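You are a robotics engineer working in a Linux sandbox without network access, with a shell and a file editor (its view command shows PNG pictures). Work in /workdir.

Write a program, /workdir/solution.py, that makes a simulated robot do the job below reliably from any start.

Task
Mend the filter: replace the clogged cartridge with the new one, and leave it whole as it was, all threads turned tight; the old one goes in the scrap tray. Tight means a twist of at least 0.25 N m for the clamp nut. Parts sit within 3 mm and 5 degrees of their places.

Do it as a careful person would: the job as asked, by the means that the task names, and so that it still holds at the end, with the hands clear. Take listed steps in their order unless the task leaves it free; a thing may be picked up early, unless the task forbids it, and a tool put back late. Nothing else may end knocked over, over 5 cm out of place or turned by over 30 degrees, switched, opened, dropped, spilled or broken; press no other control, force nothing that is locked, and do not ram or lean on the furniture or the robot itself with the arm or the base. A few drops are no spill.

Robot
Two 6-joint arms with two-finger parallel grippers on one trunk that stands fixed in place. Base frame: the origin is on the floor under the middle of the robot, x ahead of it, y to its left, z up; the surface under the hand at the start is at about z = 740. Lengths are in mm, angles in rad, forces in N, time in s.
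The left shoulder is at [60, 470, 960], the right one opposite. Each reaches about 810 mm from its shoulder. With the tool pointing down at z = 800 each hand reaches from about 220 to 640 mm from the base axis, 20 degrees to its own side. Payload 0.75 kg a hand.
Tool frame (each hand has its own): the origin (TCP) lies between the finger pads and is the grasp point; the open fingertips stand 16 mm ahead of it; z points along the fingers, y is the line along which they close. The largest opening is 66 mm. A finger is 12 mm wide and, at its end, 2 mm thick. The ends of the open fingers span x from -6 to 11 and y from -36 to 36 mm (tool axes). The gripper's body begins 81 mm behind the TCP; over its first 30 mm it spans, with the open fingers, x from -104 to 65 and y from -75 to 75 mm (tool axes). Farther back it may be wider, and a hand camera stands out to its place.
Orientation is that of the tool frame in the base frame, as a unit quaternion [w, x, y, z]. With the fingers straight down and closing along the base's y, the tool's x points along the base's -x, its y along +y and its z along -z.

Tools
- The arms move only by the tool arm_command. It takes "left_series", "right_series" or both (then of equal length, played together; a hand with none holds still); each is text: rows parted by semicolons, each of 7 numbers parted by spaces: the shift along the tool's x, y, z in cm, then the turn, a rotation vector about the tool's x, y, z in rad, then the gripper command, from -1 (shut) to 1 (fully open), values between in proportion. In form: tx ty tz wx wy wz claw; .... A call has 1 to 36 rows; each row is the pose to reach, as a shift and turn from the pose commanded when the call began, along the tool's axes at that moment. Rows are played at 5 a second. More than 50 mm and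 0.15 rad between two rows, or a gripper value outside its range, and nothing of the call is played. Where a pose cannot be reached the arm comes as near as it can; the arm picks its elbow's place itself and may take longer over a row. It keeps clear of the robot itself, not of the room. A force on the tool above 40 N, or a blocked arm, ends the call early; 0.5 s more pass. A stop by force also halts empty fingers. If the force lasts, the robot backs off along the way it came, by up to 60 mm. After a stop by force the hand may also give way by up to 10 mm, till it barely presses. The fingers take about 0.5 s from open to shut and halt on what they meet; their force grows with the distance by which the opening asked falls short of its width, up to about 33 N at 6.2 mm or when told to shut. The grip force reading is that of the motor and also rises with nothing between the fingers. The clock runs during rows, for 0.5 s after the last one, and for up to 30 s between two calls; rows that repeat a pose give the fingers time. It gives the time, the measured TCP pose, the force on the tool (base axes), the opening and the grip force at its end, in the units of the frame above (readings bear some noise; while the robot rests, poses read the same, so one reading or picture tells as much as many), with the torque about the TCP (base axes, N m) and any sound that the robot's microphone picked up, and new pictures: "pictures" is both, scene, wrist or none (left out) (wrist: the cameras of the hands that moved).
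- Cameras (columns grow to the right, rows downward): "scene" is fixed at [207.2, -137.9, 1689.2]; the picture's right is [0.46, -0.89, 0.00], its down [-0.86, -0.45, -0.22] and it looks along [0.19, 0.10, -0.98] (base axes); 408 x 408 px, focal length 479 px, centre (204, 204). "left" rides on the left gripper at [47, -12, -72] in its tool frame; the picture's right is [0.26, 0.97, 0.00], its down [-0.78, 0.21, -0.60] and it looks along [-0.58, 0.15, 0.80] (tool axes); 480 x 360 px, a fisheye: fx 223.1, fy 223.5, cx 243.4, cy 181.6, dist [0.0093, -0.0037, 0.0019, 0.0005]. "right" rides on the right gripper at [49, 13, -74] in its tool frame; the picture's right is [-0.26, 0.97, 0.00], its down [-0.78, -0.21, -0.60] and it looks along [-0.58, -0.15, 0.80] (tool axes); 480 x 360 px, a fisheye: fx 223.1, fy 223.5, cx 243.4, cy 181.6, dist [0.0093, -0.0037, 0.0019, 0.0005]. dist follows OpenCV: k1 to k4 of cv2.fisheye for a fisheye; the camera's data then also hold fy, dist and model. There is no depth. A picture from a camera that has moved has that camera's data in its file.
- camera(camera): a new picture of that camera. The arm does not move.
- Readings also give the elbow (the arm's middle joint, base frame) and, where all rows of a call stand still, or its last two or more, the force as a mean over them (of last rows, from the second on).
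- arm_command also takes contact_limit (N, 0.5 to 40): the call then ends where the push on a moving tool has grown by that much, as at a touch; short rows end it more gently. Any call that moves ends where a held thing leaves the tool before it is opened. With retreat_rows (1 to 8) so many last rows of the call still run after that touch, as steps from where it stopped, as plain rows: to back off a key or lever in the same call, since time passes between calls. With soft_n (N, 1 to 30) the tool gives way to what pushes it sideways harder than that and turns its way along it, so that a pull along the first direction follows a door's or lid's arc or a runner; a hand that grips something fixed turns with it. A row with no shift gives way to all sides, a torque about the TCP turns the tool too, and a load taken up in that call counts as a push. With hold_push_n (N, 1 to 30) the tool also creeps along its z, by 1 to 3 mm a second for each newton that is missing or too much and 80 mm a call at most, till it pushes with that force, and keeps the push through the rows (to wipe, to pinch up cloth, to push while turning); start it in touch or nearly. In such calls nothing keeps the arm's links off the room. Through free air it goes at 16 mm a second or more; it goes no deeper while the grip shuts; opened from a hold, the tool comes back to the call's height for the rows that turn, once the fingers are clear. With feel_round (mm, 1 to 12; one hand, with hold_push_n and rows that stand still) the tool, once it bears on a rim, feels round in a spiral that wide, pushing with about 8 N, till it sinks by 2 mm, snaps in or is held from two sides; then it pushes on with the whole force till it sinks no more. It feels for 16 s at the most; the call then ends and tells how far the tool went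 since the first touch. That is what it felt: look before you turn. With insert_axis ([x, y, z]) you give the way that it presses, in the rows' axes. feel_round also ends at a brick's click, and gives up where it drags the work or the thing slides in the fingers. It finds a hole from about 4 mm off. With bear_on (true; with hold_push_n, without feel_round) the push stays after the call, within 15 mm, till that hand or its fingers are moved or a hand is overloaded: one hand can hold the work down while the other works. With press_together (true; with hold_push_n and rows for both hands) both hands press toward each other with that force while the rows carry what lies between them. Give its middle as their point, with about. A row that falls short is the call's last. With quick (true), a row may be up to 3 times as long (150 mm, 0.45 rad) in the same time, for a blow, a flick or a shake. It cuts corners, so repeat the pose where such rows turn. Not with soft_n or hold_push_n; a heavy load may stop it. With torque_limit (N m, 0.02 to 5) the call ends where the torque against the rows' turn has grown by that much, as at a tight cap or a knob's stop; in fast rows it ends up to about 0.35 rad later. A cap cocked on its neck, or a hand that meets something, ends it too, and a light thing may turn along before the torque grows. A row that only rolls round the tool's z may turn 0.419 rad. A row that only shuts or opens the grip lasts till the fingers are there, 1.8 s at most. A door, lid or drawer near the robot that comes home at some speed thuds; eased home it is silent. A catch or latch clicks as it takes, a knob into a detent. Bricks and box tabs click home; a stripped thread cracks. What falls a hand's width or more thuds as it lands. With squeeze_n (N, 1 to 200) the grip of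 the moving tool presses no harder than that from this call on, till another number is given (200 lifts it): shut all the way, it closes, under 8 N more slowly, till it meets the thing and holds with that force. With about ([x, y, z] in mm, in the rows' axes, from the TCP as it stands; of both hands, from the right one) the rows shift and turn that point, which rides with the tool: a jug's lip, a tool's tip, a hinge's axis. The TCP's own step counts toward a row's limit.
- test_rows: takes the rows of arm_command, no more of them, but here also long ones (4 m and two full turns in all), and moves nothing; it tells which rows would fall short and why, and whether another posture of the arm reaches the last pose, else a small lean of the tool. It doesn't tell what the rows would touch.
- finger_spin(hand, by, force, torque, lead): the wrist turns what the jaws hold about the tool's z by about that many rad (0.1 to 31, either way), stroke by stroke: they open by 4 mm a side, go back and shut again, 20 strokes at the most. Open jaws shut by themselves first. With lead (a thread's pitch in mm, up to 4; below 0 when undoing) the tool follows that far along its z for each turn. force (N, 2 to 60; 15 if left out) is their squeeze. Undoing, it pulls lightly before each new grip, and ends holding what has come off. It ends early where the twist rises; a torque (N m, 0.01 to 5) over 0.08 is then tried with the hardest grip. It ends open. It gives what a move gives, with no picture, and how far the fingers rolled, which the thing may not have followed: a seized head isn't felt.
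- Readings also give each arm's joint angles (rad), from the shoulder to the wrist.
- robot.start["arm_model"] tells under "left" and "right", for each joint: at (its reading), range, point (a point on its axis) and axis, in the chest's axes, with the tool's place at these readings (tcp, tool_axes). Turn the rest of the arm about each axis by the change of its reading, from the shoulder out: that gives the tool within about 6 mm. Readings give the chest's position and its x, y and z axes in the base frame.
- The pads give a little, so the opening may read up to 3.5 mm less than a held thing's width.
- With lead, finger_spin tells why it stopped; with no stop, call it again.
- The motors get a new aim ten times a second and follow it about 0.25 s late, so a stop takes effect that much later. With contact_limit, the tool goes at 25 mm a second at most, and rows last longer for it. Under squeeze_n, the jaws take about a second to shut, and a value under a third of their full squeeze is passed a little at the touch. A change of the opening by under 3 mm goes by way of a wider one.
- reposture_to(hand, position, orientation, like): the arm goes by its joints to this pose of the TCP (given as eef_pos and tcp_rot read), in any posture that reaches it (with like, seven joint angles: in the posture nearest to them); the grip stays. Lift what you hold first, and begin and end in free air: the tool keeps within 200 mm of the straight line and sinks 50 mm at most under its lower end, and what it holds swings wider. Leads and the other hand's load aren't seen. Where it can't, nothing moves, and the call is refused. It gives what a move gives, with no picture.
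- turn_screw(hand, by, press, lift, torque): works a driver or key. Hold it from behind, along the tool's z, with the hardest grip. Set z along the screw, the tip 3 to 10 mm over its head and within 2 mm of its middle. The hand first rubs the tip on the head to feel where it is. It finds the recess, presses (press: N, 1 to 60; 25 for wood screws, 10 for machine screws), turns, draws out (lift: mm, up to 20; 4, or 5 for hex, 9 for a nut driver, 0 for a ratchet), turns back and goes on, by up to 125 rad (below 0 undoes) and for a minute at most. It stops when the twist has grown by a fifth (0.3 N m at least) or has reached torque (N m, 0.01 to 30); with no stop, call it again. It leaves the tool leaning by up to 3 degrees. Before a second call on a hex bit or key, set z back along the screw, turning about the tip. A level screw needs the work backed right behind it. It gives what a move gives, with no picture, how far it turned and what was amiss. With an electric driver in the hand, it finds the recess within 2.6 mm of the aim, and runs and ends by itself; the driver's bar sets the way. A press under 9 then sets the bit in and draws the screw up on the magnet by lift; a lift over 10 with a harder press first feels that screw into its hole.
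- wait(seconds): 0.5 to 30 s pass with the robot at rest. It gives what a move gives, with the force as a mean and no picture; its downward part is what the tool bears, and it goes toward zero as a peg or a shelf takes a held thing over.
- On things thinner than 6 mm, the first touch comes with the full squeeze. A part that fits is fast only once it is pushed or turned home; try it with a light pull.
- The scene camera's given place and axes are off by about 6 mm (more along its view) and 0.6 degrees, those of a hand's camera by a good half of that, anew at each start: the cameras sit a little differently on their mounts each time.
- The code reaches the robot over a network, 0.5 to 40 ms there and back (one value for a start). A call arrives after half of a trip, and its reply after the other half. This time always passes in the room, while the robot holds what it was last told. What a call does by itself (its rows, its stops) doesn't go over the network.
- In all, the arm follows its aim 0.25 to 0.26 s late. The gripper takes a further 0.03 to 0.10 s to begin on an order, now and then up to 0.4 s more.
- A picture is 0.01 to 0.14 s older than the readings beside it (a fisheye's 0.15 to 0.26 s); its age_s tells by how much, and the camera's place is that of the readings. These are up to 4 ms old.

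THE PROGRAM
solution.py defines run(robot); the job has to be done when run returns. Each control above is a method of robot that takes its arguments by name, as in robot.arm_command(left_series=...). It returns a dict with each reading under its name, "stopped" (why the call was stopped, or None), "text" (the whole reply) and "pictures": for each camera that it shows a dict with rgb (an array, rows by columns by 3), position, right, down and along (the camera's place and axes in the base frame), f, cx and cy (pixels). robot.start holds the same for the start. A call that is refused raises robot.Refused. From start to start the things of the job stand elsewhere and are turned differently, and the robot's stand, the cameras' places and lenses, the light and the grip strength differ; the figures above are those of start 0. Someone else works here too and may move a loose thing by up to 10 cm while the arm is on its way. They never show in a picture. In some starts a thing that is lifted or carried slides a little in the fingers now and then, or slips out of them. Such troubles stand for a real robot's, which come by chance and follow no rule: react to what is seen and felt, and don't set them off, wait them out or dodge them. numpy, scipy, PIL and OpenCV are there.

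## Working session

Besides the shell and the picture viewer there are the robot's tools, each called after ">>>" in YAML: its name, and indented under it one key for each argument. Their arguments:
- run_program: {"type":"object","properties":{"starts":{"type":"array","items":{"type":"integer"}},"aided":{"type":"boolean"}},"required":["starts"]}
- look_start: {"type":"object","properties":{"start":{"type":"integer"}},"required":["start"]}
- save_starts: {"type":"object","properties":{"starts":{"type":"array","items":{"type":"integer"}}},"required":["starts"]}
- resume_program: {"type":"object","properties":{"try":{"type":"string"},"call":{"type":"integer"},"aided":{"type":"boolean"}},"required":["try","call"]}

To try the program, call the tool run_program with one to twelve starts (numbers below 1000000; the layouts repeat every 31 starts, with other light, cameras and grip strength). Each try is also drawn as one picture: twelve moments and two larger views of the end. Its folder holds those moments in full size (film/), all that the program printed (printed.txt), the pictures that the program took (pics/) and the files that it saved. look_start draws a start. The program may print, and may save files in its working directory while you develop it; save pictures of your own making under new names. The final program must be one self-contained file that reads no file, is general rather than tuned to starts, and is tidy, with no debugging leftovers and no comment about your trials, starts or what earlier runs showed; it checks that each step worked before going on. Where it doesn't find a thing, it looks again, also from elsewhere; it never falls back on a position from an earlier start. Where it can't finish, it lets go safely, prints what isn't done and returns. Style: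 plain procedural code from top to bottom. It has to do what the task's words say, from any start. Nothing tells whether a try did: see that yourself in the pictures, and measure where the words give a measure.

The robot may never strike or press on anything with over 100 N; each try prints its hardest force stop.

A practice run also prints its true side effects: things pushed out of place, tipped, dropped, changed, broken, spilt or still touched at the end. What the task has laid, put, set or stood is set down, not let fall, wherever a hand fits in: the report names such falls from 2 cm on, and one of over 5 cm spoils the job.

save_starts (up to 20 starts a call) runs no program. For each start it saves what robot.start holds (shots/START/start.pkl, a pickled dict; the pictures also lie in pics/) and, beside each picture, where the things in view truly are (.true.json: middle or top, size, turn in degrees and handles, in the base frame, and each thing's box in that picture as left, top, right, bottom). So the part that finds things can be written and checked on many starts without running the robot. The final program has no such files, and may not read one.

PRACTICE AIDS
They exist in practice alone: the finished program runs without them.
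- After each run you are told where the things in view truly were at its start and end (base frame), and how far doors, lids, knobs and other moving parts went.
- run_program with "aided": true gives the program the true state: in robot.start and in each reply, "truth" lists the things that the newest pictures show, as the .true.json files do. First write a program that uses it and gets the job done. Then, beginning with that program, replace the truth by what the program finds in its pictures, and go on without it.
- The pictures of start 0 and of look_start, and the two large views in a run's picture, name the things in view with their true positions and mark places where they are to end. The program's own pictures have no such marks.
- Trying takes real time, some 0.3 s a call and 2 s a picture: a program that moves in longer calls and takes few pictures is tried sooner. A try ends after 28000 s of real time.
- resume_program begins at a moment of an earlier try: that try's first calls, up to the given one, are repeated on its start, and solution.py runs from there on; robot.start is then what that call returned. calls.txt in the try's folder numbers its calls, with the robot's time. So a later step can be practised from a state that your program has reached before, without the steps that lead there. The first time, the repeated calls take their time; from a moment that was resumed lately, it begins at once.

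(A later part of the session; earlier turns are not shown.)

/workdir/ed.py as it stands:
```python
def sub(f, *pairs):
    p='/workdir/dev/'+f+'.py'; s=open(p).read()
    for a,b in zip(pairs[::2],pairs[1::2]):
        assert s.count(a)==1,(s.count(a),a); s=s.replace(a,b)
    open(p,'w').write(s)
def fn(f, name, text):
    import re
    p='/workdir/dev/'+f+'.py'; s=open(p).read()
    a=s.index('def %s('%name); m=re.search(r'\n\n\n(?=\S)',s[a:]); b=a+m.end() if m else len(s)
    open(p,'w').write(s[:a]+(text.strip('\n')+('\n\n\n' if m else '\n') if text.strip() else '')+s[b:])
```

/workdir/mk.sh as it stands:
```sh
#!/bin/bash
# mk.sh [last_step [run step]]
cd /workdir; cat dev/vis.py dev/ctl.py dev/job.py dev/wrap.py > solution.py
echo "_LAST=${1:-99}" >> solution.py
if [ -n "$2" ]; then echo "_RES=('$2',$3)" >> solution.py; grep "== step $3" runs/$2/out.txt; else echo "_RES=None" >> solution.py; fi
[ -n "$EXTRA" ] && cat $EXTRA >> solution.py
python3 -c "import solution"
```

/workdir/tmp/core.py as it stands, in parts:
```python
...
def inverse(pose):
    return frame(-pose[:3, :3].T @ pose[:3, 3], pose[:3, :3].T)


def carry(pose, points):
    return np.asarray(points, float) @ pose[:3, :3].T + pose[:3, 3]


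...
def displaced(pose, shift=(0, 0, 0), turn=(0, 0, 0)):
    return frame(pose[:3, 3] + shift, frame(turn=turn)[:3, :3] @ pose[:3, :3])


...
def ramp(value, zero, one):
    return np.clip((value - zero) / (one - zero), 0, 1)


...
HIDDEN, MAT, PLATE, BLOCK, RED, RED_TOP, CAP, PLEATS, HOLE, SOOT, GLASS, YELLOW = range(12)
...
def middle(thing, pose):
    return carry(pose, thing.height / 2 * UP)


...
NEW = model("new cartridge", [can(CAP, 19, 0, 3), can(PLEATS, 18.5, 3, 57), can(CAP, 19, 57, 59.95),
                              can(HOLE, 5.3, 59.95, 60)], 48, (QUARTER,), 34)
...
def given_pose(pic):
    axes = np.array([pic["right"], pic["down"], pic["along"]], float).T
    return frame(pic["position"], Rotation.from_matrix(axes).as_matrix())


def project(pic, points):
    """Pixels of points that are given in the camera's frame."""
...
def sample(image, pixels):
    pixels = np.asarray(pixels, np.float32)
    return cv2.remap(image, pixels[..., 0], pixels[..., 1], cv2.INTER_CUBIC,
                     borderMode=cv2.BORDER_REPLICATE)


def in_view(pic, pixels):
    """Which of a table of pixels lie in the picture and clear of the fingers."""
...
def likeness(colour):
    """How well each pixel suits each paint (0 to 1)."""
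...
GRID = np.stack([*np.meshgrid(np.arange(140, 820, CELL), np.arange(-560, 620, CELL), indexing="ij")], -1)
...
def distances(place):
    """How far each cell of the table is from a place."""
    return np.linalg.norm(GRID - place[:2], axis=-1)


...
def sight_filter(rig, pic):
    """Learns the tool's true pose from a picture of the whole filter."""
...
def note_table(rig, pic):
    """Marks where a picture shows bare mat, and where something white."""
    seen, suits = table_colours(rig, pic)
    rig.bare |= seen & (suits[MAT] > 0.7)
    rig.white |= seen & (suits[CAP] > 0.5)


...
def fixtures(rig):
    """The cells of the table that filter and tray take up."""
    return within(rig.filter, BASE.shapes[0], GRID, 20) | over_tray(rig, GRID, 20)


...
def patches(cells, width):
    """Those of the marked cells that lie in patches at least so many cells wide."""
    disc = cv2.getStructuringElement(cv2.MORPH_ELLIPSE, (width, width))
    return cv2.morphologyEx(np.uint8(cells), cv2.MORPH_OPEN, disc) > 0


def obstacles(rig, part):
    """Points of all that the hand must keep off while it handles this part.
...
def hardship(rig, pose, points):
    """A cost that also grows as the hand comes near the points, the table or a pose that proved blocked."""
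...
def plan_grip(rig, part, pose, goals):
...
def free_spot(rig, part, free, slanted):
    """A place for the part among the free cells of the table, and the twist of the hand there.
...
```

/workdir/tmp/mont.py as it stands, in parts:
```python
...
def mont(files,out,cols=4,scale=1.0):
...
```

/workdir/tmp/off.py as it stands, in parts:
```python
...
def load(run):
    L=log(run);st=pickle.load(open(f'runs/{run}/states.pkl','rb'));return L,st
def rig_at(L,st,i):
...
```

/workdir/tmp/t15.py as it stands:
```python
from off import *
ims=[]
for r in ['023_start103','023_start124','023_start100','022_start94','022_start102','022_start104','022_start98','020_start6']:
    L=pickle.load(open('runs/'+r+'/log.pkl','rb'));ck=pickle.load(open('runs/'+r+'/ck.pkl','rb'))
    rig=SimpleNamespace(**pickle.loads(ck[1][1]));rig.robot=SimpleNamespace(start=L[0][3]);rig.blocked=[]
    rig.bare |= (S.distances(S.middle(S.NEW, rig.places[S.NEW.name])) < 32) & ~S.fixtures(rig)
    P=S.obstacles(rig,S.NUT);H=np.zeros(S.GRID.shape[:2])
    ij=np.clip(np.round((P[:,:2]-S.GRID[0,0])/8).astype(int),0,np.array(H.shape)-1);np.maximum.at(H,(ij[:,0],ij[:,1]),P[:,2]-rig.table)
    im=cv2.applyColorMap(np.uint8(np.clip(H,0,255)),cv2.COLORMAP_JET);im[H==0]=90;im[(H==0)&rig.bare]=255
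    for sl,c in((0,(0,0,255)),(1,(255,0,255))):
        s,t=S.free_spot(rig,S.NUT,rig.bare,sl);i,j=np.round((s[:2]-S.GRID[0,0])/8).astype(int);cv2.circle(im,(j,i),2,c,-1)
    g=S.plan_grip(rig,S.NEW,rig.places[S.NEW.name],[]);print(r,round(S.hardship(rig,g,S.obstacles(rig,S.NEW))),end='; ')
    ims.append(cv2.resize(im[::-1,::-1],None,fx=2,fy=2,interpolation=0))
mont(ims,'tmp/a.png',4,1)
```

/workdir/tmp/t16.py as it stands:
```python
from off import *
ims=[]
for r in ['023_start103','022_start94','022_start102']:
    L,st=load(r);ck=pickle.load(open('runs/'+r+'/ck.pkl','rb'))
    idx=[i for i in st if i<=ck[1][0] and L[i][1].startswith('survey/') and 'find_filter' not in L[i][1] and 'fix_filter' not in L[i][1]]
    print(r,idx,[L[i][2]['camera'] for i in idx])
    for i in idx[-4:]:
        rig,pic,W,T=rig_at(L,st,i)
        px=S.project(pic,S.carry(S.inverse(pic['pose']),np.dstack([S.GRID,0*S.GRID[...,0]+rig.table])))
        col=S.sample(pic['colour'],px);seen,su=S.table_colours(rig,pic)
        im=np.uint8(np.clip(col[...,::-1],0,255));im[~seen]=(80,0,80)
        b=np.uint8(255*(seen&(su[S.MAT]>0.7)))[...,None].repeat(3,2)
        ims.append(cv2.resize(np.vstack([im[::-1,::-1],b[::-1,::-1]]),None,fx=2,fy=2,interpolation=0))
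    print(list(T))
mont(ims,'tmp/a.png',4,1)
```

View /workdir/tmp/a.png

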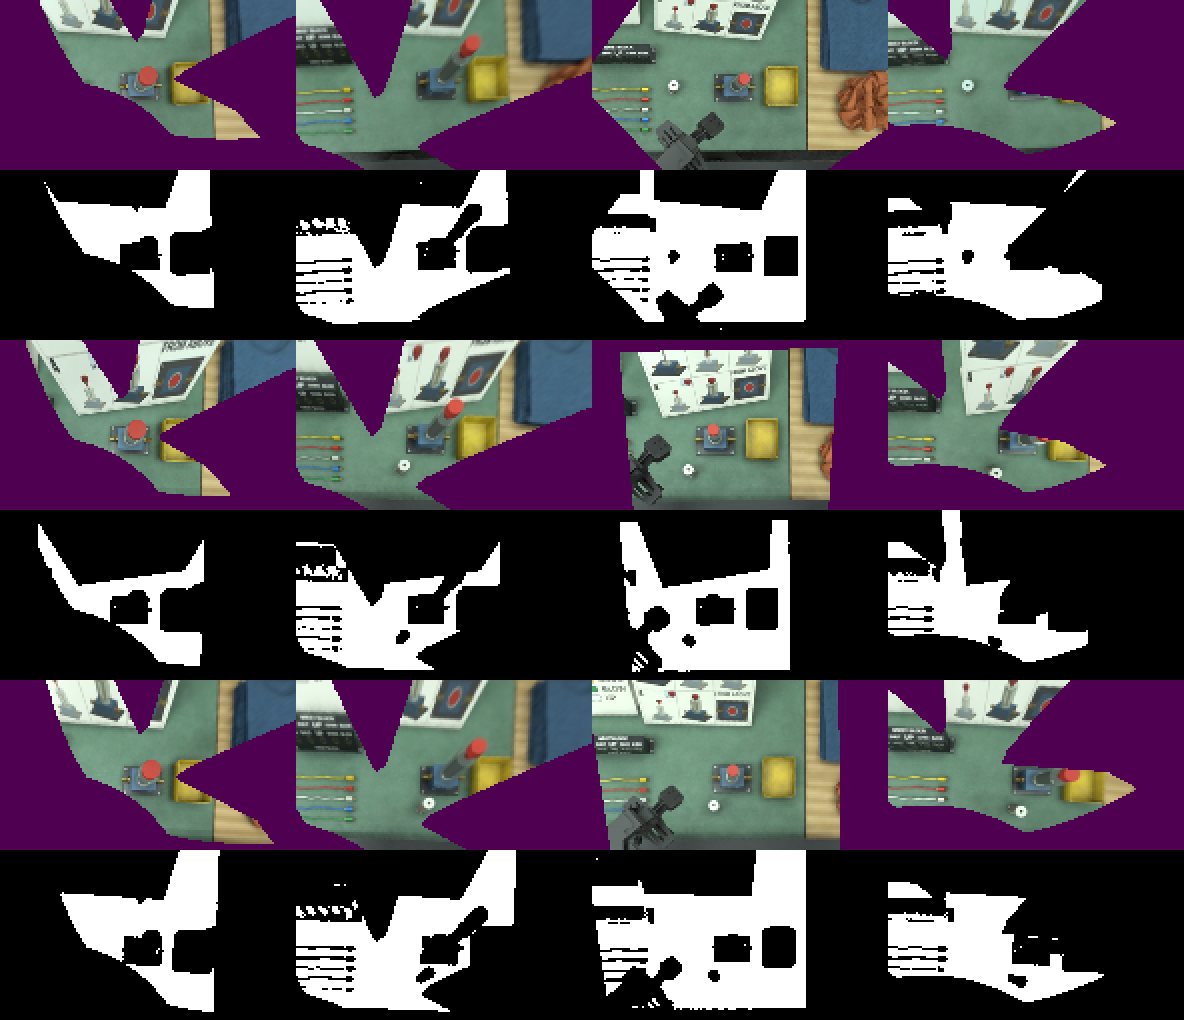

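```bash
cd /workdir && cat > tmp/e11.py <<'E'
import sys; sys.path.insert(0,'/workdir')
from ed import *
fn('job','table_colours','''
def table_colours(rig, pic):
    """Which cells of the table a picture shows, and how they suit each paint. Nothing dark counts as mat."""
    pixels = project(pic, carry(inverse(pic["pose"]), np.dstack([GRID, 0 * GRID[..., 0] + rig.table])))
    colour = sample(pic["colour"], pixels)
    suits = likeness(colour)
    return in_view(pic, pixels), {**suits, MAT: suits[MAT] * ramp(colour.mean(-1), 45, 70)}
''')
E
python3 tmp/e11.py; python3 tmp/t16.py >/dev/null; cp tmp/a.png tmp/b.png; python3 tmp/t15.py; python3 -c "
import cv2,numpy as np
a=cv2.imread('tmp/a.png');b=cv2.imread('tmp/b.png')
cv2.imwrite('tmp/a.png',np.vstack([a,b[170:340],b[510:680],b[850:]]))"
```

```text
023_start103 0; 023_start124 0; 023_start100 0; 022_start94 0; 022_start102 0; 022_start104 0; 022_start98 2; 020_start6 6; 
```

View /workdir/tmp/a.png

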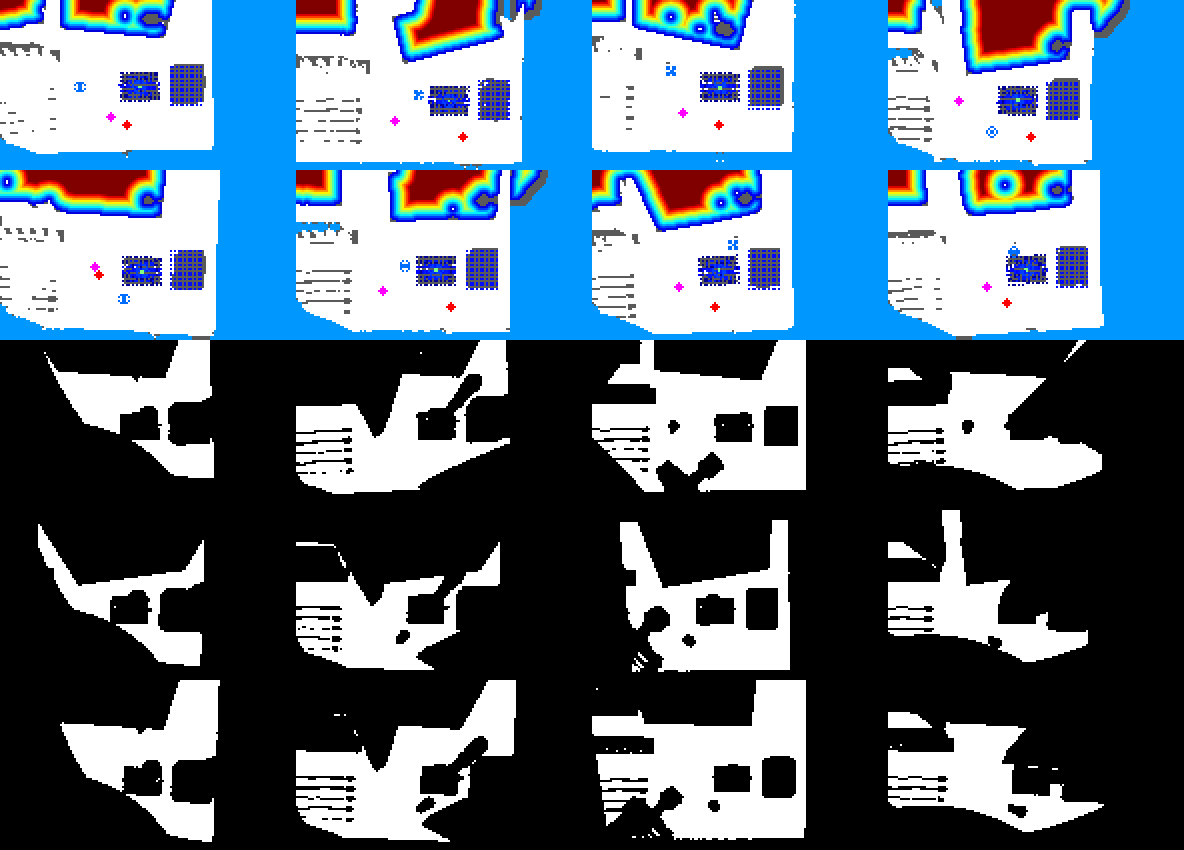

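```bash
cd /workdir && cat > tmp/t17.py <<'E'
from off import *
ims=[]
for r in sys.argv[1:]:
    L,st=load(r);ck=pickle.load(open('runs/'+r+'/ck.pkl','rb'))
    rig=SimpleNamespace(**pickle.loads(ck[1][1]));rig.robot=SimpleNamespace(start=L[0][3]);rig.blocked=[]
    idx=[i for i in st if i<=ck[1][0] and L[i][1].startswith('survey/') and 'find_filter' not in L[i][1] and 'fix_filter' not in L[i][1]]
    rig.bare[:]=0;rig.white[:]=0
    for i in idx:
        r2,pic,W,T=rig_at(L,st,i)
        if 'fingers' in pic: S.sight_filter(r2,pic)
        else: pic['pose']=S.displaced(S.given_pose(pic),rig.scene_error)
        S.note_table(rig,pic)
    rig.bare |= (S.distances(S.middle(S.NEW, rig.places[S.NEW.name])) < 32) & ~S.fixtures(rig)
    P=S.obstacles(rig,S.NUT);H=np.zeros(S.GRID.shape[:2])
    ij=np.clip(np.round((P[:,:2]-S.GRID[0,0])/8).astype(int),0,np.array(H.shape)-1);np.maximum.at(H,(ij[:,0],ij[:,1]),P[:,2]-rig.table)
    im=cv2.applyColorMap(np.uint8(np.clip(H,0,255)),cv2.COLORMAP_JET);im[H==0]=90;im[(H==0)&rig.bare]=255
    for sl,c in((0,(0,0,255)),(1,(255,0,255))):
        s,t=S.free_spot(rig,S.NUT,rig.bare,sl);i,j=np.round((s[:2]-S.GRID[0,0])/8).astype(int);cv2.circle(im,(j,i),2,c,-1)
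    g=S.plan_grip(rig,S.NEW,rig.places[S.NEW.name],[]);print(r,round(S.hardship(rig,g,S.obstacles(rig,S.NEW))),end='; ')
    ims.append(cv2.resize(im[::-1,::-1],None,fx=2,fy=2,interpolation=0))
mont(ims,'tmp/a.png',4,1)
E
python3 tmp/t17.py 023_start103 023_start124 023_start100 022_start94 022_start102 022_start104 022_start98 020_start6; ls runs | tail -50 | tr '\n' ' '
```

```text
023_start103 0; 023_start124 0; 023_start100 0; 022_start94 0; 022_start102 0; 022_start104 0; 022_start98 2; 020_start6 6; 015_start33 015_start36 015_start4 015_start6 015_start7 015_start8 015_start9 016_start9 017_start32 017_start34 017_start35 017_start37 017_start38 017_start39 017_start40 017_start41 017_start42 017_start62 017_start64 017_start67 018_start38 019_start38 020_start34 020_start37 020_start41 020_start6 020_start64 020_start8 021_start63 021_start65 021_start66 021_start68 021_start69 021_start70 021_start71 021_start72 022_start102 022_start104 022_start93 022_start94 022_start95 022_start96 022_start97 022_start98 023_start100 023_start101 023_start103 023_start124 023_start126 023_start99 
```

View /workdir/tmp/a.png

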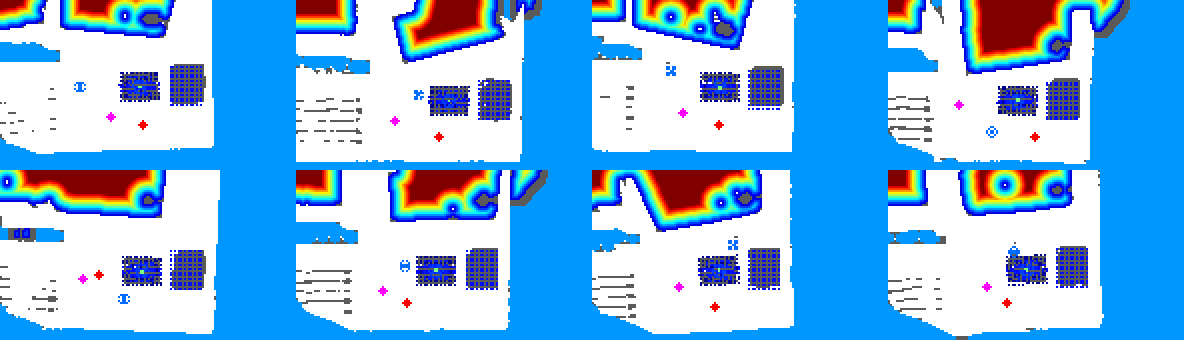

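```bash
cd /workdir && python3 -c "
from ed import *
sub('job','card = patches(taken, 7)','card = patches(taken, 11)')" && python3 tmp/t17.py 022_start102 020_start6 && ./mk.sh
```

```text
022_start102 0; 020_start6 6; 
```

>>> run_program:
  starts: [101,97,103,125,127,128,129,130,131,132,133,135]
  aided: true

```text
start 101: the program ran to its end; ended at 439 s after 365 calls; force stops 0; side effects: none; picture: runs/025_start101/film.png
truly, at the start (base frame, mm): new cartridge middle [523.0, 199.0, 770.0], turned 44.0 degrees; filter dome middle [465.0, 60.0, 818.0], turned -90.0 degrees; clamp nut middle [465.0, 60.0, 870.0], turned -90.0 degrees; clogged cartridge middle [465.0, 60.0, 818.0], turned -90.0 degrees; scrap top [465.0, -120.0, 744.0], turned -90.0 degrees; scrap tray middle [465.0, -120.0, 757.0], turned -90.0 degrees; green hose plug middle [300.0, 409.0, 748.0], turned 90.0 degrees; blue hose plug middle [340.0, 409.0, 748.0], turned 90.0 degrees; white hose plug middle [380.0, 409.0, 748.0], turned 90.0 degrees; red hose plug middle [420.0, 409.0, 748.0], turned 90.0 degrees; orange work t-shirt middle [409.0, -459.0, 782.0], its own corners (two of the hem, then the upper outer ends) [[454.0, -364.0, 742.0], [307.0, -430.0, 742.0], [314.0, -481.0, 753.0], [458.0, -425.0, 741.0]], the middle of its top edge [314.0, -498.0, 742.0], 13% lying open; yellow hose plug middle [460.0, 409.0, 748.0], turned 90.0 degrees
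truly, at the end (base frame, mm): new cartridge middle [466.0, 60.0, 818.0], turned 28.0 degrees; filter dome middle [464.0, 60.0, 818.0], turned -90.0 degrees; clamp nut middle [465.0, 60.0, 870.0], turned -111.0 degrees; clogged cartridge middle [430.0, -102.0, 774.0], turned -102.0 degrees; scrap top [465.0, -120.0, 744.0], turned -90.0 degrees; orange work t-shirt middle [409.0, -459.0, 782.0], its own corners (two of the hem, then the upper outer ends) [[454.0, -364.0, 742.0], [307.0, -430.0, 742.0], [314.0, -481.0, 753.0], [458.0, -425.0, 741.0]], the middle of its top edge [314.0, -498.0, 742.0], 13% lying open
Done: the filter is whole and tight, and the clogged cartridge is in the tray.

start 97: the program ran to its end; ended at 414 s after 327 calls; force stops 0; side effects: none; picture: runs/025_start97/film.png
truly, at the start (base frame, mm): new cartridge middle [456.0, 169.0, 770.0], turned 178.0 degrees; filter dome middle [415.0, 60.0, 818.0], turned -90.0 degrees; clamp nut middle [415.0, 60.0, 870.0], turned -90.0 degrees; clogged cartridge middle [415.0, 60.0, 818.0], turned -90.0 degrees; scrap top [415.0, -120.0, 744.0], turned -90.0 degrees; scrap tray middle [415.0, -120.0, 757.0], turned -90.0 degrees; orange work t-shirt middle [359.0, -459.0, 782.0], its own corners (two of the hem, then the upper outer ends) [[404.0, -364.0, 742.0], [257.0, -430.0, 742.0], [264.0, -481.0, 753.0], [408.0, -425.0, 741.0]], the middle of its top edge [264.0, -498.0, 742.0], 13% lying open; green hose plug middle [250.0, 409.0, 748.0], turned 90.0 degrees; blue hose plug middle [290.0, 409.0, 748.0], turned 90.0 degrees; white hose plug middle [330.0, 409.0, 748.0], turned 90.0 degrees
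truly, at the end (base frame, mm): new cartridge middle [415.0, 59.0, 818.0], turned -126.0 degrees; filter dome middle [415.0, 61.0, 818.0], turned -86.0 degrees; clamp nut middle [415.0, 60.0, 870.0], turned -134.0 degrees; clogged cartridge middle [375.0, -97.0, 774.0], turned -103.0 degrees; scrap top [415.0, -120.0, 744.0], turned -90.0 degrees; orange work t-shirt middle [359.0, -459.0, 782.0], its own corners (two of the hem, then the upper outer ends) [[404.0, -364.0, 742.0], [257.0, -430.0, 742.0], [264.0, -481.0, 753.0], [408.0, -425.0, 741.0]], the middle of its top edge [264.0, -498.0, 742.0], 13% lying open; blue hose plug middle [290.0, 409.0, 748.0], turned 90.0 degrees; white hose plug middle [330.0, 409.0, 748.0], turned 90.0 degrees; red hose plug middle [370.0, 409.0, 748.0], turned 90.0 degrees; yellow hose plug middle [410.0, 409.0, 748.0], turned 90.0 degrees; scrap tray middle [415.0, -120.0, 757.0], turned -90.0 degrees
Done: the filter is whole and tight, and the clogged cartridge is in the tray.

start 103: the program ran to its end; ended at 435 s after 342 calls; force stops 0; side effects: none; picture: runs/025_start103/film.png
truly, at the start (base frame, mm): new cartridge middle [463.0, 299.0, 770.0], turned 140.0 degrees; filter dome middle [465.0, 60.0, 818.0], turned -90.0 degrees; clamp nut middle [465.0, 60.0, 870.0], turned -90.0 degrees; clogged cartridge middle [465.0, 60.0, 818.0], turned -90.0 degrees; scrap top [465.0, -120.0, 744.0], turned -90.0 degrees; scrap tray middle [465.0, -120.0, 757.0], turned -90.0 degrees; blue hose plug middle [340.0, 409.0, 748.0], turned 90.0 degrees; white hose plug middle [380.0, 409.0, 748.0], turned 90.0 degrees; green hose plug middle [300.0, 409.0, 748.0], turned 90.0 degrees; red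 hose plug middle [420.0, 409.0, 748.0], turned 90.0 degrees; yellow hose plug middle [460.0, 409.0, 748.0], turned 90.0 degrees
truly, at the end (base frame, mm): new cartridge middle [464.0, 61.0, 818.0], turned 118.0 degrees; filter dome middle [465.0, 60.0, 818.0], turned -85.0 degrees; clamp nut middle [465.0, 60.0, 870.0], turned -112.0 degrees; clogged cartridge middle [427.0, -95.0, 774.0], turned -102.0 degrees; scrap top [465.0, -120.0, 744.0], turned -90.0 degrees; orange work t-shirt middle [409.0, -459.0, 782.0], its own corners (two of the hem, then the upper outer ends) [[454.0, -363.0, 742.0], [307.0, -430.0, 742.0], [314.0, -481.0, 753.0], [458.0, -425.0, 741.0]], the middle of its top edge [314.0, -498.0, 742.0], 13% lying open; green hose plug middle [300.0, 409.0, 748.0], turned 90.0 degrees; blue hose plug middle [340.0, 409.0, 748.0], turned 90.0 degrees; white hose plug middle [380.0, 409.0, 748.0], turned 90.0 degrees; red hose plug middle [420.0, 409.0, 748.0], turned 90.0 degrees; yellow hose plug middle [460.0, 409.0, 748.0], turned 90.0 degrees
Done: the filter is whole and tight, and the clogged cartridge is in the tray.

start 125: the program ran to its end; ended at 398 s after 304 calls; force stops 0; side effects: none; picture: runs/025_start125/film.png
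truly, at the start (base frame, mm): new cartridge middle [294.0, 209.0, 770.0], turned 31.0 degrees; filter dome middle [415.0, 110.0, 818.0], turned -90.0 degrees; clamp nut middle [415.0, 110.0, 870.0], turned -90.0 degrees; clogged cartridge middle [415.0, 110.0, 818.0], turned -90.0 degrees; scrap top [415.0, -70.0, 744.0], turned -90.0 degrees; scrap tray middle [415.0, -70.0, 757.0], turned -90.0 degrees; filter leaflet middle [637.0, 123.0, 873.0], turned -80.0 degrees; orange work t-shirt middle [359.0, -409.0, 782.0], its own corners (two of the hem, then the upper outer ends) [[404.0, -314.0, 742.0], [257.0, -380.0, 742.0], [264.0, -431.0, 753.0], [408.0, -375.0, 741.0]], the middle of its top edge [264.0, -448.0, 742.0], 13% lying open
truly, at the end (base frame, mm): new cartridge middle [415.0, 111.0, 818.0], turned 33.0 degrees; filter dome middle [415.0, 109.0, 818.0], turned -90.0 degrees; clamp nut middle [415.0, 110.0, 870.0], turned -138.0 degrees; clogged cartridge middle [403.0, -64.0, 774.0], turned -102.0 degrees; orange work t-shirt middle [359.0, -409.0, 782.0], its own corners (two of the hem, then the upper outer ends) [[404.0, -314.0, 742.0], [257.0, -380.0, 742.0], [264.0, -431.0, 753.0], [408.0, -375.0, 741.0]], the middle of its top edge [264.0, -448.0, 742.0], 13% lying open; green hose plug middle [250.0, 459.0, 748.0], turned 90.0 degrees; red hose plug middle [370.0, 459.0, 748.0], turned 90.0 degrees; yellow hose plug middle [410.0, 459.0, 748.0], turned 90.0 degrees
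Done: the filter is whole and tight, and the clogged cartridge is in the tray.

start 127: the program ran to its end; ended at 416 s after 321 calls; force stops 0; side effects: none; picture: runs/025_start127/film.png
truly, at the start (base frame, mm): new cartridge middle [461.0, 250.0, 770.0], turned -98.0 degrees; filter dome middle [415.0, 60.0, 818.0], turned -90.0 degrees; clamp nut middle [415.0, 60.0, 870.0], turned -90.0 degrees; clogged cartridge middle [415.0, 60.0, 818.0], turned -90.0 degrees; scrap top [415.0, -120.0, 744.0], turned -90.0 degrees; scrap tray middle [415.0, -120.0, 757.0], turned -90.0 degrees; blue hose plug middle [290.0, 409.0, 748.0], turned 90.0 degrees; white hose plug middle [330.0, 409.0, 748.0], turned 90.0 degrees; green hose plug middle [250.0, 409.0, 748.0], turned 90.0 degrees; red hose plug middle [370.0, 409.0, 748.0], turned 90.0 degrees; yellow hose plug middle [410.0, 409.0, 748.0], turned 90.0 degrees
truly, at the end (base frame, mm): new cartridge middle [415.0, 61.0, 818.0], turned -119.0 degrees; filter dome middle [415.0, 60.0, 818.0], turned -86.0 degrees; clamp nut middle [415.0, 60.0, 870.0], turned -148.0 degrees; clogged cartridge middle [380.0, -94.0, 774.0], turned -102.0 degrees; scrap top [415.0, -120.0, 744.0], turned -90.0 degrees; orange work t-shirt middle [359.0, -459.0, 782.0], its own corners (two of the hem, then the upper outer ends) [[404.0, -364.0, 742.0], [257.0, -430.0, 742.0], [264.0, -481.0, 753.0], [408.0, -425.0, 741.0]], the middle of its top edge [264.0, -498.0, 742.0], 13% lying open; green hose plug middle [250.0, 409.0, 748.0], turned 90.0 degrees; blue hose plug middle [290.0, 409.0, 748.0], turned 90.0 degrees; white hose plug middle [330.0, 409.0, 748.0], turned 90.0 degrees;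 red hose plug middle [370.0, 409.0, 748.0], turned 90.0 degrees; yellow hose plug middle [410.0, 409.0, 748.0], turned 90.0 degrees; scrap tray middle [415.0, -120.0, 757.0], turned -90.0 degrees
Done: the filter is whole and tight, and the clogged cartridge is in the tray.

start 128: the program ran to its end; ended at 440 s after 341 calls; force stops 0; side effects: none; picture: runs/025_start128/film.png
truly, at the start (base frame, mm): new cartridge middle [456.0, 169.0, 770.0], turned 178.0 degrees; filter dome middle [415.0, 60.0, 818.0], turned -90.0 degrees; clamp nut middle [415.0, 60.0, 870.0], turned -90.0 degrees; clogged cartridge middle [415.0, 60.0, 818.0], turned -90.0 degrees; scrap top [415.0, -120.0, 744.0], turned -90.0 degrees; scrap tray middle [415.0, -120.0, 757.0], turned -90.0 degrees; white hose plug middle [330.0, 409.0, 748.0], turned 90.0 degrees; blue hose plug middle [290.0, 409.0, 748.0], turned 90.0 degrees; red hose plug middle [370.0, 409.0, 748.0], turned 90.0 degrees; green hose plug middle [250.0, 409.0, 748.0], turned 90.0 degrees; yellow hose plug middle [410.0, 409.0, 748.0], turned 90.0 degrees; filter leaflet middle [666.0, 126.0, 873.0], turned -92.0 degrees; orange work t-shirt middle [359.0, -459.0, 782.0], its own corners (two of the hem, then the upper outer ends) [[404.0, -364.0, 742.0], [257.0, -430.0, 742.0], [264.0, -481.0, 753.0], [408.0, -425.0, 741.0]], the middle of its top edge [264.0, -498.0, 742.0], 13% lying open
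truly, at the end (base frame, mm): new cartridge middle [414.0, 61.0, 818.0], turned -123.0 degrees; filter dome middle [415.0, 59.0, 818.0], turned -86.0 degrees; clamp nut middle [415.0, 60.0, 870.0], turned -78.0 degrees; clogged cartridge middle [376.0, -94.0, 774.0], turned -104.0 degrees; scrap top [415.0, -120.0, 744.0], turned -90.0 degrees; orange work t-shirt middle [359.0, -459.0, 782.0], its own corners (two of the hem, then the upper outer ends) [[404.0, -364.0, 742.0], [257.0, -430.0, 742.0], [264.0, -481.0, 753.0], [408.0, -425.0, 741.0]], the middle of its top edge [264.0, -498.0, 742.0], 13% lying open; white hose plug middle [330.0, 409.0, 748.0], turned 90.0 degrees; red hose plug middle [370.0, 409.0, 748.0], turned 90.0 degrees; yellow hose plug middle [410.0, 409.0, 748.0], turned 90.0 degrees; scrap tray middle [415.0, -120.0, 757.0], turned -90.0 degrees
Done: the filter is whole and tight, and the clogged cartridge is in the tray.

start 129: the program ran to its end; ended at 429 s after 333 calls; force stops 0; side effects: none; picture: runs/025_start129/film.png
truly, at the start (base frame, mm): new cartridge middle [516.0, 50.0, 770.0], turned 52.0 degrees; filter dome middle [415.0, 110.0, 818.0], turned -90.0 degrees; clamp nut middle [415.0, 110.0, 870.0], turned -90.0 degrees; clogged cartridge middle [415.0, 110.0, 818.0], turned -90.0 degrees; scrap top [415.0, -70.0, 744.0], turned -90.0 degrees; scrap tray middle [415.0, -70.0, 757.0], turned -90.0 degrees; orange work t-shirt middle [359.0, -409.0, 782.0], its own corners (two of the hem, then the upper outer ends) [[404.0, -314.0, 742.0], [257.0, -380.0, 742.0], [264.0, -431.0, 753.0], [408.0, -375.0, 741.0]], the middle of its top edge [264.0, -448.0, 742.0], 13% lying open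; blue hose plug middle [290.0, 459.0, 748.0], turned 90.0 degrees; white hose plug middle [330.0, 459.0, 748.0], turned 90.0 degrees; green hose plug middle [250.0, 459.0, 748.0], turned 90.0 degrees; red hose plug middle [370.0, 459.0, 748.0], turned 90.0 degrees
truly, at the end (base frame, mm): new cartridge middle [415.0, 110.0, 818.0], turned 72.0 degrees; filter dome middle [415.0, 111.0, 818.0], turned -90.0 degrees; clamp nut middle [415.0, 110.0, 870.0], turned -125.0 degrees; clogged cartridge middle [404.0, -61.0, 774.0], turned -103.0 degrees; scrap top [415.0, -70.0, 744.0], turned -90.0 degrees; orange work t-shirt middle [359.0, -409.0, 782.0], its own corners (two of the hem, then the upper outer ends) [[404.0, -314.0, 742.0], [257.0, -380.0, 742.0], [264.0, -431.0, 753.0], [408.0, -375.0, 741.0]], the middle of its top edge [264.0, -448.0, 742.0], 13% lying open; white hose plug middle [330.0, 459.0, 748.0], turned 90.0 degrees; red hose plug middle [370.0, 459.0, 748.0], turned 90.0 degrees; yellow hose plug middle [410.0, 459.0, 748.0], turned 90.0 degrees
Trying again: the dome is not where it was.
Done: the filter is whole and tight, and the clogged cartridge is in the tray.

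start 130: the program ran to its end; ended at 525 s after 410 calls; force stops 0; side effects: none; picture: runs/025_start130/film.png
truly, at the start (base frame, mm): new cartridge middle [490.0, 107.0, 770.0], turned 83.0 degrees; filter dome middle [415.0, 60.0, 818.0], turned -90.0 degrees; clamp nut middle [415.0, 60.0, 870.0], turned -90.0 degrees; clogged cartridge middle [415.0, 60.0, 818.0], turned -90.0 degrees; scrap top [415.0, -120.0, 744.0], turned -90.0 degrees; scrap tray middle [415.0, -120.0, 757.0], turned -90.0 degrees; blue hose plug middle [290.0, 409.0, 748.0], turned 90.0 degrees; white hose plug middle [330.0, 409.0, 748.0], turned 90.0 degrees; green hose plug middle [250.0, 409.0, 748.0], turned 90.0 degrees; red hose plug middle [370.0, 409.0, 748.0], turned 90.0 degrees; yellow hose plug middle [410.0, 409.0, 748.0], turned 90.0 degrees
truly, at the end (base frame, mm): new cartridge middle [415.0, 59.0, 818.0], turned 5.0 degrees; filter dome middle [414.0, 60.0, 818.0], turned -60.0 degrees; clamp nut middle [415.0, 60.0, 870.0], turned -128.0 degrees; clogged cartridge middle [382.0, -97.0, 774.0], turned -103.0 degrees; scrap top [415.0, -120.0, 744.0], turned -90.0 degrees; orange work t-shirt middle [359.0, -459.0, 782.0], its own corners (two of the hem, then the upper outer ends) [[404.0, -364.0, 742.0], [257.0, -430.0, 742.0], [264.0, -481.0, 753.0], [408.0, -425.0, 741.0]], the middle of its top edge [264.0, -498.0, 742.0], 13% lying open; green hose plug middle [250.0, 409.0, 748.0], turned 90.0 degrees; blue hose plug middle [290.0, 409.0, 748.0], turned 90.0 degrees; white hose plug middle [330.0, 409.0, 748.0], turned 90.0 degrees; red hose plug middle [370.0, 409.0, 748.0], turned 90.0 degrees; yellow hose plug middle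 [410.0, 409.0, 748.0], turned 90.0 degrees; scrap tray middle [415.0, -120.0, 757.0], turned -90.0 degrees
Trying again: the dome slipped out of the fingers.
Trying again: the dome slipped out of the fingers.
Done: the filter is whole and tight, and the clogged cartridge is in the tray.

start 131: the program ran to its end; ended at 433 s after 330 calls; force stops 0; side effects: none; picture: runs/025_start131/film.png
truly, at the start (base frame, mm): new cartridge middle [531.0, 301.0, 770.0], turned -145.0 degrees; filter dome middle [465.0, 110.0, 818.0], turned -90.0 degrees; clamp nut middle [465.0, 110.0, 870.0], turned -90.0 degrees; clogged cartridge middle [465.0, 110.0, 818.0], turned -90.0 degrees; scrap top [465.0, -70.0, 744.0], turned -90.0 degrees; scrap tray middle [465.0, -70.0, 757.0], turned -90.0 degrees; green hose plug middle [300.0, 459.0, 748.0], turned 90.0 degrees; blue hose plug middle [340.0, 459.0, 748.0], turned 90.0 degrees; white hose plug middle [380.0, 459.0, 748.0], turned 90.0 degrees; orange work t-shirt middle [409.0, -409.0, 782.0], its own corners (two of the hem, then the upper outer ends) [[454.0, -313.0, 742.0], [307.0, -380.0, 742.0], [314.0, -431.0, 753.0], [458.0, -375.0, 741.0]], the middle of its top edge [314.0, -448.0, 742.0], 13% lying open; red hose plug middle [420.0, 459.0, 748.0], turned 90.0 degrees; yellow hose plug middle [460.0, 459.0, 748.0], turned 90.0 degrees
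truly, at the end (base frame, mm): new cartridge middle [465.0, 111.0, 818.0], turned -164.0 degrees; filter dome middle [465.0, 110.0, 818.0], turned -91.0 degrees; clamp nut middle [465.0, 110.0, 870.0], turned 166.0 degrees; clogged cartridge middle [429.0, -48.0, 774.0], turned -101.0 degrees; scrap top [465.0, -70.0, 744.0], turned -90.0 degrees; orange work t-shirt middle [409.0, -409.0, 782.0], its own corners (two of the hem, then the upper outer ends) [[454.0, -313.0, 742.0], [307.0, -380.0, 742.0], [314.0, -431.0, 753.0], [458.0, -375.0, 741.0]], the middle of its top edge [314.0, -448.0, 742.0], 13% lying open; blue hose plug middle [340.0, 459.0, 748.0], turned 90.0 degrees; white hose plug middle [380.0, 459.0, 748.0], turned 90.0 degrees; red hose plug middle [420.0, 459.0, 748.0], turned 90.0 degrees; yellow hose plug middle [460.0, 459.0, 748.0], turned 90.0 degrees
Trying again: the new cartridge is not where it was.
Done: the filter is whole and tight, and the clogged cartridge is in the tray.

start 132: the program ran to its end; ended at 416 s after 318 calls; force stops 0; side effects: none; picture: runs/025_start132/film.png
truly, at the start (base frame, mm): new cartridge middle [523.0, 199.0, 770.0], turned 44.0 degrees; filter dome middle [465.0, 60.0, 818.0], turned -90.0 degrees; clamp nut middle [465.0, 60.0, 870.0], turned -90.0 degrees; clogged cartridge middle [465.0, 60.0, 818.0], turned -90.0 degrees; scrap top [465.0, -120.0, 744.0], turned -90.0 degrees; green hose plug middle [300.0, 409.0, 748.0], turned 90.0 degrees; blue hose plug middle [340.0, 409.0, 748.0], turned 90.0 degrees; white hose plug middle [380.0, 409.0, 748.0], turned 90.0 degrees; red hose plug middle [420.0, 409.0, 748.0], turned 90.0 degrees; scrap tray middle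 [465.0, -120.0, 757.0], turned -90.0 degrees; yellow hose plug middle [460.0, 409.0, 748.0], turned 90.0 degrees
truly, at the end (base frame, mm): new cartridge middle [466.0, 59.0, 818.0], turned 27.0 degrees; filter dome middle [465.0, 61.0, 818.0], turned -90.0 degrees; clamp nut middle [465.0, 60.0, 870.0], turned -109.0 degrees; clogged cartridge middle [432.0, -100.0, 774.0], turned -104.0 degrees; scrap top [465.0, -120.0, 744.0], turned -90.0 degrees; orange work t-shirt middle [409.0, -459.0, 782.0], its own corners (two of the hem, then the upper outer ends) [[454.0, -363.0, 742.0], [307.0, -430.0, 742.0], [314.0, -481.0, 753.0], [458.0, -425.0, 741.0]], the middle of its top edge [314.0, -498.0, 742.0], 13% lying open; red hose plug middle [420.0, 409.0, 748.0], turned 90.0 degrees; yellow hose plug middle [460.0, 409.0, 748.0], turned 90.0 degrees
Done: the filter is whole and tight, and the clogged cartridge is in the tray.

start 133: the program ran to its end; ended at 436 s after 343 calls; force stops 0; side effects: none; picture: runs/025_start133/film.png
truly, at the start (base frame, mm): new cartridge middle [304.0, 130.0, 770.0], turned 147.0 degrees; filter dome middle [415.0, 60.0, 818.0], turned -90.0 degrees; clamp nut middle [415.0, 60.0, 870.0], turned -90.0 degrees; clogged cartridge middle [415.0, 60.0, 818.0], turned -90.0 degrees; scrap top [415.0, -120.0, 744.0], turned -90.0 degrees; scrap tray middle [415.0, -120.0, 757.0], turned -90.0 degrees; white hose plug middle [330.0, 409.0, 748.0], turned 90.0 degrees; blue hose plug middle [290.0, 409.0, 748.0], turned 90.0 degrees; red hose plug middle [370.0, 409.0, 748.0], turned 90.0 degrees; green hose plug middle [250.0, 409.0, 748.0], turned 90.0 degrees; yellow hose plug middle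 [410.0, 409.0, 748.0], turned 90.0 degrees
truly, at the end (base frame, mm): new cartridge middle [414.0, 61.0, 818.0], turned 151.0 degrees; filter dome middle [415.0, 61.0, 818.0], turned -94.0 degrees; clamp nut middle [415.0, 60.0, 870.0], turned -136.0 degrees; clogged cartridge middle [377.0, -99.0, 774.0], turned -103.0 degrees; scrap top [415.0, -120.0, 744.0], turned -90.0 degrees; orange work t-shirt middle [359.0, -459.0, 782.0], its own corners (two of the hem, then the upper outer ends) [[404.0, -364.0, 742.0], [257.0, -430.0, 742.0], [264.0, -481.0, 753.0], [408.0, -425.0, 741.0]], the middle of its top edge [264.0, -498.0, 742.0], 13% lying open; green hose plug middle [250.0, 409.0, 748.0], turned 90.0 degrees; blue hose plug middle [290.0, 409.0, 748.0], turned 90.0 degrees; red hose plug middle [370.0, 409.0, 748.0], turned 90.0 degrees; yellow hose plug middle [410.0, 409.0, 748.0], turned 90.0 degrees; scrap tray middle [415.0, -120.0, 757.0], turned -90.0 degrees
Trying again: the dome is not where it was.
Done: the filter is whole and tight, and the clogged cartridge is in the tray.

start 135: the program ran to its end; ended at 394 s after 301 calls; force stops 0; side effects: none; picture: runs/025_start135/film.png
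truly, at the start (base frame, mm): new cartridge middle [432.0, 185.0, 770.0], turned 23.0 degrees; filter dome middle [415.0, 60.0, 818.0], turned -90.0 degrees; clamp nut middle [415.0, 60.0, 870.0], turned -90.0 degrees; clogged cartridge middle [415.0, 60.0, 818.0], turned -90.0 degrees; scrap top [415.0, -120.0, 744.0], turned -90.0 degrees; scrap tray middle [415.0, -120.0, 757.0], turned -90.0 degrees; red hose plug middle [370.0, 409.0, 748.0], turned 90.0 degrees; white hose plug middle [330.0, 409.0, 748.0], turned 90.0 degrees; yellow hose plug middle [410.0, 409.0, 748.0], turned 90.0 degrees; blue hose plug middle [290.0, 409.0, 748.0], turned 90.0 degrees; green hose plug middle [250.0, 409.0, 748.0], turned 90.0 degrees; filter leaflet middle [706.0, 36.0, 873.0], turned -89.0 degrees; orange work t-shirt middle [359.0, -459.0, 782.0], its own corners (two of the hem, then the upper outer ends) [[404.0, -364.0, 742.0], [257.0, -430.0, 742.0], [264.0, -481.0, 753.0], [408.0, -425.0, 741.0]], the middle of its top edge [264.0, -498.0, 742.0], 13% lying open
truly, at the end (base frame, mm): new cartridge middle [415.0, 59.0, 818.0], turned 56.0 degrees; filter dome middle [416.0, 61.0, 818.0], turned -86.0 degrees; clamp nut middle [415.0, 60.0, 870.0], turned -129.0 degrees; clogged cartridge middle [380.0, -98.0, 774.0], turned -104.0 degrees; scrap top [415.0, -120.0, 744.0], turned -90.0 degrees; orange work t-shirt middle [359.0, -459.0, 782.0], its own corners (two of the hem, then the upper outer ends) [[404.0, -364.0, 742.0], [257.0, -430.0, 742.0], [264.0, -481.0, 753.0], [408.0, -425.0, 741.0]], the middle of its top edge [264.0, -498.0, 742.0], 13% lying open; green hose plug middle [250.0, 409.0, 748.0], turned 90.0 degrees; white hose plug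 middle [330.0, 409.0, 748.0], turned 90.0 degrees; red hose plug middle [370.0, 409.0, 748.0], turned 90.0 degrees; yellow hose plug middle [410.0, 409.0, 748.0], turned 90.0 degrees; scrap tray middle [415.0, -120.0, 757.0], turned -90.0 degrees
Done: the filter is whole and tight, and the clogged cartridge is in the tray.
```

```bash
cd /workdir && cp -r dev dev_025; for s in 129 131 133; do echo "--- $s"; grep -n -B7 -A12 "Trying again" runs/025_start$s/out.txt | grep -E "recognise|look_again|Trying|search|let_go|seat_gap|== step|plan_grip" | sed 's/ F \[[^]]*\]//' | cut -c1-150; done; echo --- 130;  grep -n -B5 -A9 "Trying again" runs/025_start130/out.txt | grep -v settle| sed 's/ F \[[^]]*\]//' | cut -c1-170; grep -h wrench runs/025*/out.txt | tr '\n' ';'
```

```text
--- 129
89-#194 let_go t245 tcp [407.2 116.6 883.9] ax [ 7.  -8.4] op 65.8
90-#196 seat_gap 0.6 [415.0, 110.0, 818.0]
91-== step 5 fit_dome call 196 t 245.7
92-#196 plan_grip lean 0.00 twist 0.00 stretch 368 cost 0
93-#201 recognise 0.70 dome at [376.9 273.2 777.7] tilt 0 hd -33 err [-0.1  0.2 -0.3] tilt 0
95-#206 look_again RAISED the dome is not where it was t256 tcp [377.  274.4 812. ] ax [-0.1  0.3] op 65.8
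96:Trying again: the dome is not where it was.
97-#211 seat_gap inf [421.0, 245.0, 778.0]
98-#214 recognise 0.69 dome at [420.5 245.8 778.2] tilt 0 hd 51 err [-0.5  0.8  0.2] tilt 0
99-#214 plan_grip lean 0.12 twist 0.00 stretch 394 cost 1
100-#218 recognise 0.70 dome at [421.  245.5 777.9] tilt 0 hd -76 err [ 0.   0.5 -0.1] tilt 0
102-#223 look_again dome at [420.6 244.6 777.4] tilt 0 hd -23 err [-0.4 -0.4 -0.6] tilt 0
--- 131
73-#151 let_go t199 tcp [421.7 -39.1 837.9] ax [ 11.8 -16.2] op 52.1
74-#153 look_again clogged cartridge at [428.6 -48.7 773.2] tilt 0 hd -40 err [-0.4 -0.7 -0.8] tilt 0
75-== step 4 fit_new_cartridge call 153 t 199.6
76-#153 plan_grip lean 0.04 twist 0.00 stretch 495 cost 0
77-#158 recognise 0.88 new cartridge at [532.4 300.9 769.9] tilt 0 hd 4 err [ 1.4 -0.1 -0.1] tilt 0
79-#163 look_again RAISED the new cartridge is not where it was t211 tcp [532.4 300.  797. ] ax [ 2.2 -0.8] op 65.9
80:Trying again: the new cartridge is not where it was.
81-#169 seat_gap inf [591.0, 258.0, 770.0]
82-#172 recognise 0.00 new cartridge at [568.8 335.4 770. ] tilt 0 hd 76 err [-22.2  77.4  -0. ] tilt 0
83-#172 recognise 0.69 new cartridge at [592.8 258.8 770. ] tilt 0 hd -65 err [ 1.8  0.8 -0. ] tilt 0
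84-#172 plan_grip lean 0.32 twist 0.00 stretch 511 cost 0
85-#177 recognise 0.77 new cartridge at [592.  258.8 770. ] tilt 0 hd -48 err [ 1.   0.8 -0. ] tilt 0
87-#183 look_again new cartridge at [591.4 258.7 770.6] tilt 1 hd -179 err [0.4 0.7 0.6] tilt 0
--- 133
89-#187 let_go t242 tcp [409.5  68.6 880.5] ax [ 4.3 -4.6] op 66.0
90-#189 seat_gap 0.3 [414.0, 61.0, 818.0]
91-== step 5 fit_dome call 189 t 242.8
92-#189 plan_grip lean 0.08 twist 0.00 stretch 514 cost 0
93-#194 recognise 0.00 dome at [241.5 -49.6 778. ] tilt 0 hd -88 err [ -20.5 -123.6   -0. ] tilt 0
94-#194 recognise 0.00 dome at [240.8  49.4 778. ] tilt 0 hd -88 err [-21.2 -24.6  -0. ] tilt 0
95-#194 recognise 0.12 dome at [399.6  64.3 767.9] tilt 90 hd -177 err [137.6  -9.7 -10.1] tilt 0
96:Trying again: the dome is not where it was.
97-#200 seat_gap inf [262.0, 74.0, 778.0]
98-#203 recognise 0.00 dome at [242.1 -50.6 778. ] tilt 0 hd -88 err [ -19.9 -124.6   -0. ] tilt 0
99-#203 recognise 0.08 dome at [266.3  54.9 768. ] tilt 90 hd 92 err [  4.3 -19.1 -10. ] tilt 0
100-#203 recognise 0.44 dome at [261.2  74.6 777.7] tilt 0 hd -159 err [-0.8  0.6 -0.3] tilt 0
101-#203 plan_grip lean 0.04 twist 0.00 stretch 440 cost 1
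102-#208 recognise 0.70 dome at [261.6  74.6 777.8] tilt 0 hd 168 err [-0.4  0.6 -0.2] tilt 0
104-#213 look_again dome at [261.5  75.6 777.1] tilt 0 hd -77 err [-0.5  1.6 -0.9] tilt 0
--- 130
95-#202 look_again dome at [279.7  20.1 778.8] tilt 0 hd -38 err [-0.3 -0.9  0.8] tilt 0
97-#206 close_on t257 tcp [279.3  22.3 809. ] ax [ 0.4 -1.6] op 56.1 foot [-132.4  -48.3    0.9]
98-   #207 rise/move/push row 9: the held thing left the tool  t259 tcp [280.3  20.9 949.4] ax [ 0. -1.] op 44.8 foot [-131.8  -48.9  141.3]
99-#207 put_on_rod RAISED the dome slipped out of the fingers t259 tcp [280.3  20.9 949.4] ax [ 0. -1.] op 44.8 foot [-131.8  -48.9  141.3]
100:Trying again: the dome slipped out of the fingers.
101-#211 seat_gap inf [238.0, -8.0, 769.0]
102-#214 recognise 0.58 dome at [237.7  -8.7 768.2] tilt 90 hd 74 err [-0.3 -0.7 -0.8] tilt 90
103-#214 plan_grip lean 0.27 twist -0.55 stretch 547 cost 16
104-#219 recognise 0.60 dome at [237.4  -9.3 768.8] tilt 90 hd 71 err [-0.6 -1.3 -0.2] tilt 90
106-#224 look_again dome at [237.5  -9.7 769.7] tilt 90 hd -108 err [-0.5 -1.7  0.7] tilt 90
108-#225 close_on t278 tcp [237.3 -16.9 779.5] ax [-15.1   1. ] op 56.3 foot [-163.2  -45.1   29.3]
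109-#225 free_spot [461.  329.1 740. ] twist -1.1
--
119-#247 look_again dome at [457.3 330.6 769.6] tilt 90 hd -86 err [-1.7 -0.4  0.6] tilt 90
121-#250 close_on t311 tcp [459.6 316.5 775.9] ax [-2.7 39.2] op 55.8 foot [ 19.3 310.6  29.5]
122-#250 free_spot [461.  329.1 740. ] twist -1.1
123-   #251 rise/move/push row 9: the held thing left the tool  t315 tcp [459.3 317.9 902.1] ax [-3.1 39.7] op 44.9 foot [ 18.7 312.  156.3]
124:Trying again: the dome slipped out of the fingers.
125-#257 seat_gap inf [458.0, 331.0, 769.0]
126-#260 recognise 0.64 dome at [456.8 332.3 768.1] tilt 90 hd -83 err [-1.2  1.3 -0.9] tilt 90
127-#260 plan_grip lean 0.75 twist -1.02 stretch 496 cost 2
128-#265 recognise 0.47 dome at [458.2 331.8 768. ] tilt 90 hd -86 err [ 0.2  0.8 -1. ] tilt 90
130-#270 look_again dome at [457.3 331.4 769.4] tilt 90 hd -86 err [-0.7  0.4  0.4] tilt 90
132-#272 close_on t338 tcp [459.2 318.8 776.1] ax [-2.6 39. ] op 55.6 foot [ 19.  311.9  29.2]
133-#272 free_spot [461.  329.1 740. ] twist -1.1
#358 wrench n=12 0.45;#335 wrench n=14 0.45;#298 wrench n=14 0.44;#314 wrench n=4 0.43;#335 wrench n=11 0.43;#327 wrench n=5 0.43;#404 wrench n=5 0.45;#324 wrench n=4 0.43;#312 wrench n=12 0.43;#336 wrench n=11 0.44;#295 wrench n=6 0.42;#321 wrench n=10 0.46;
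```

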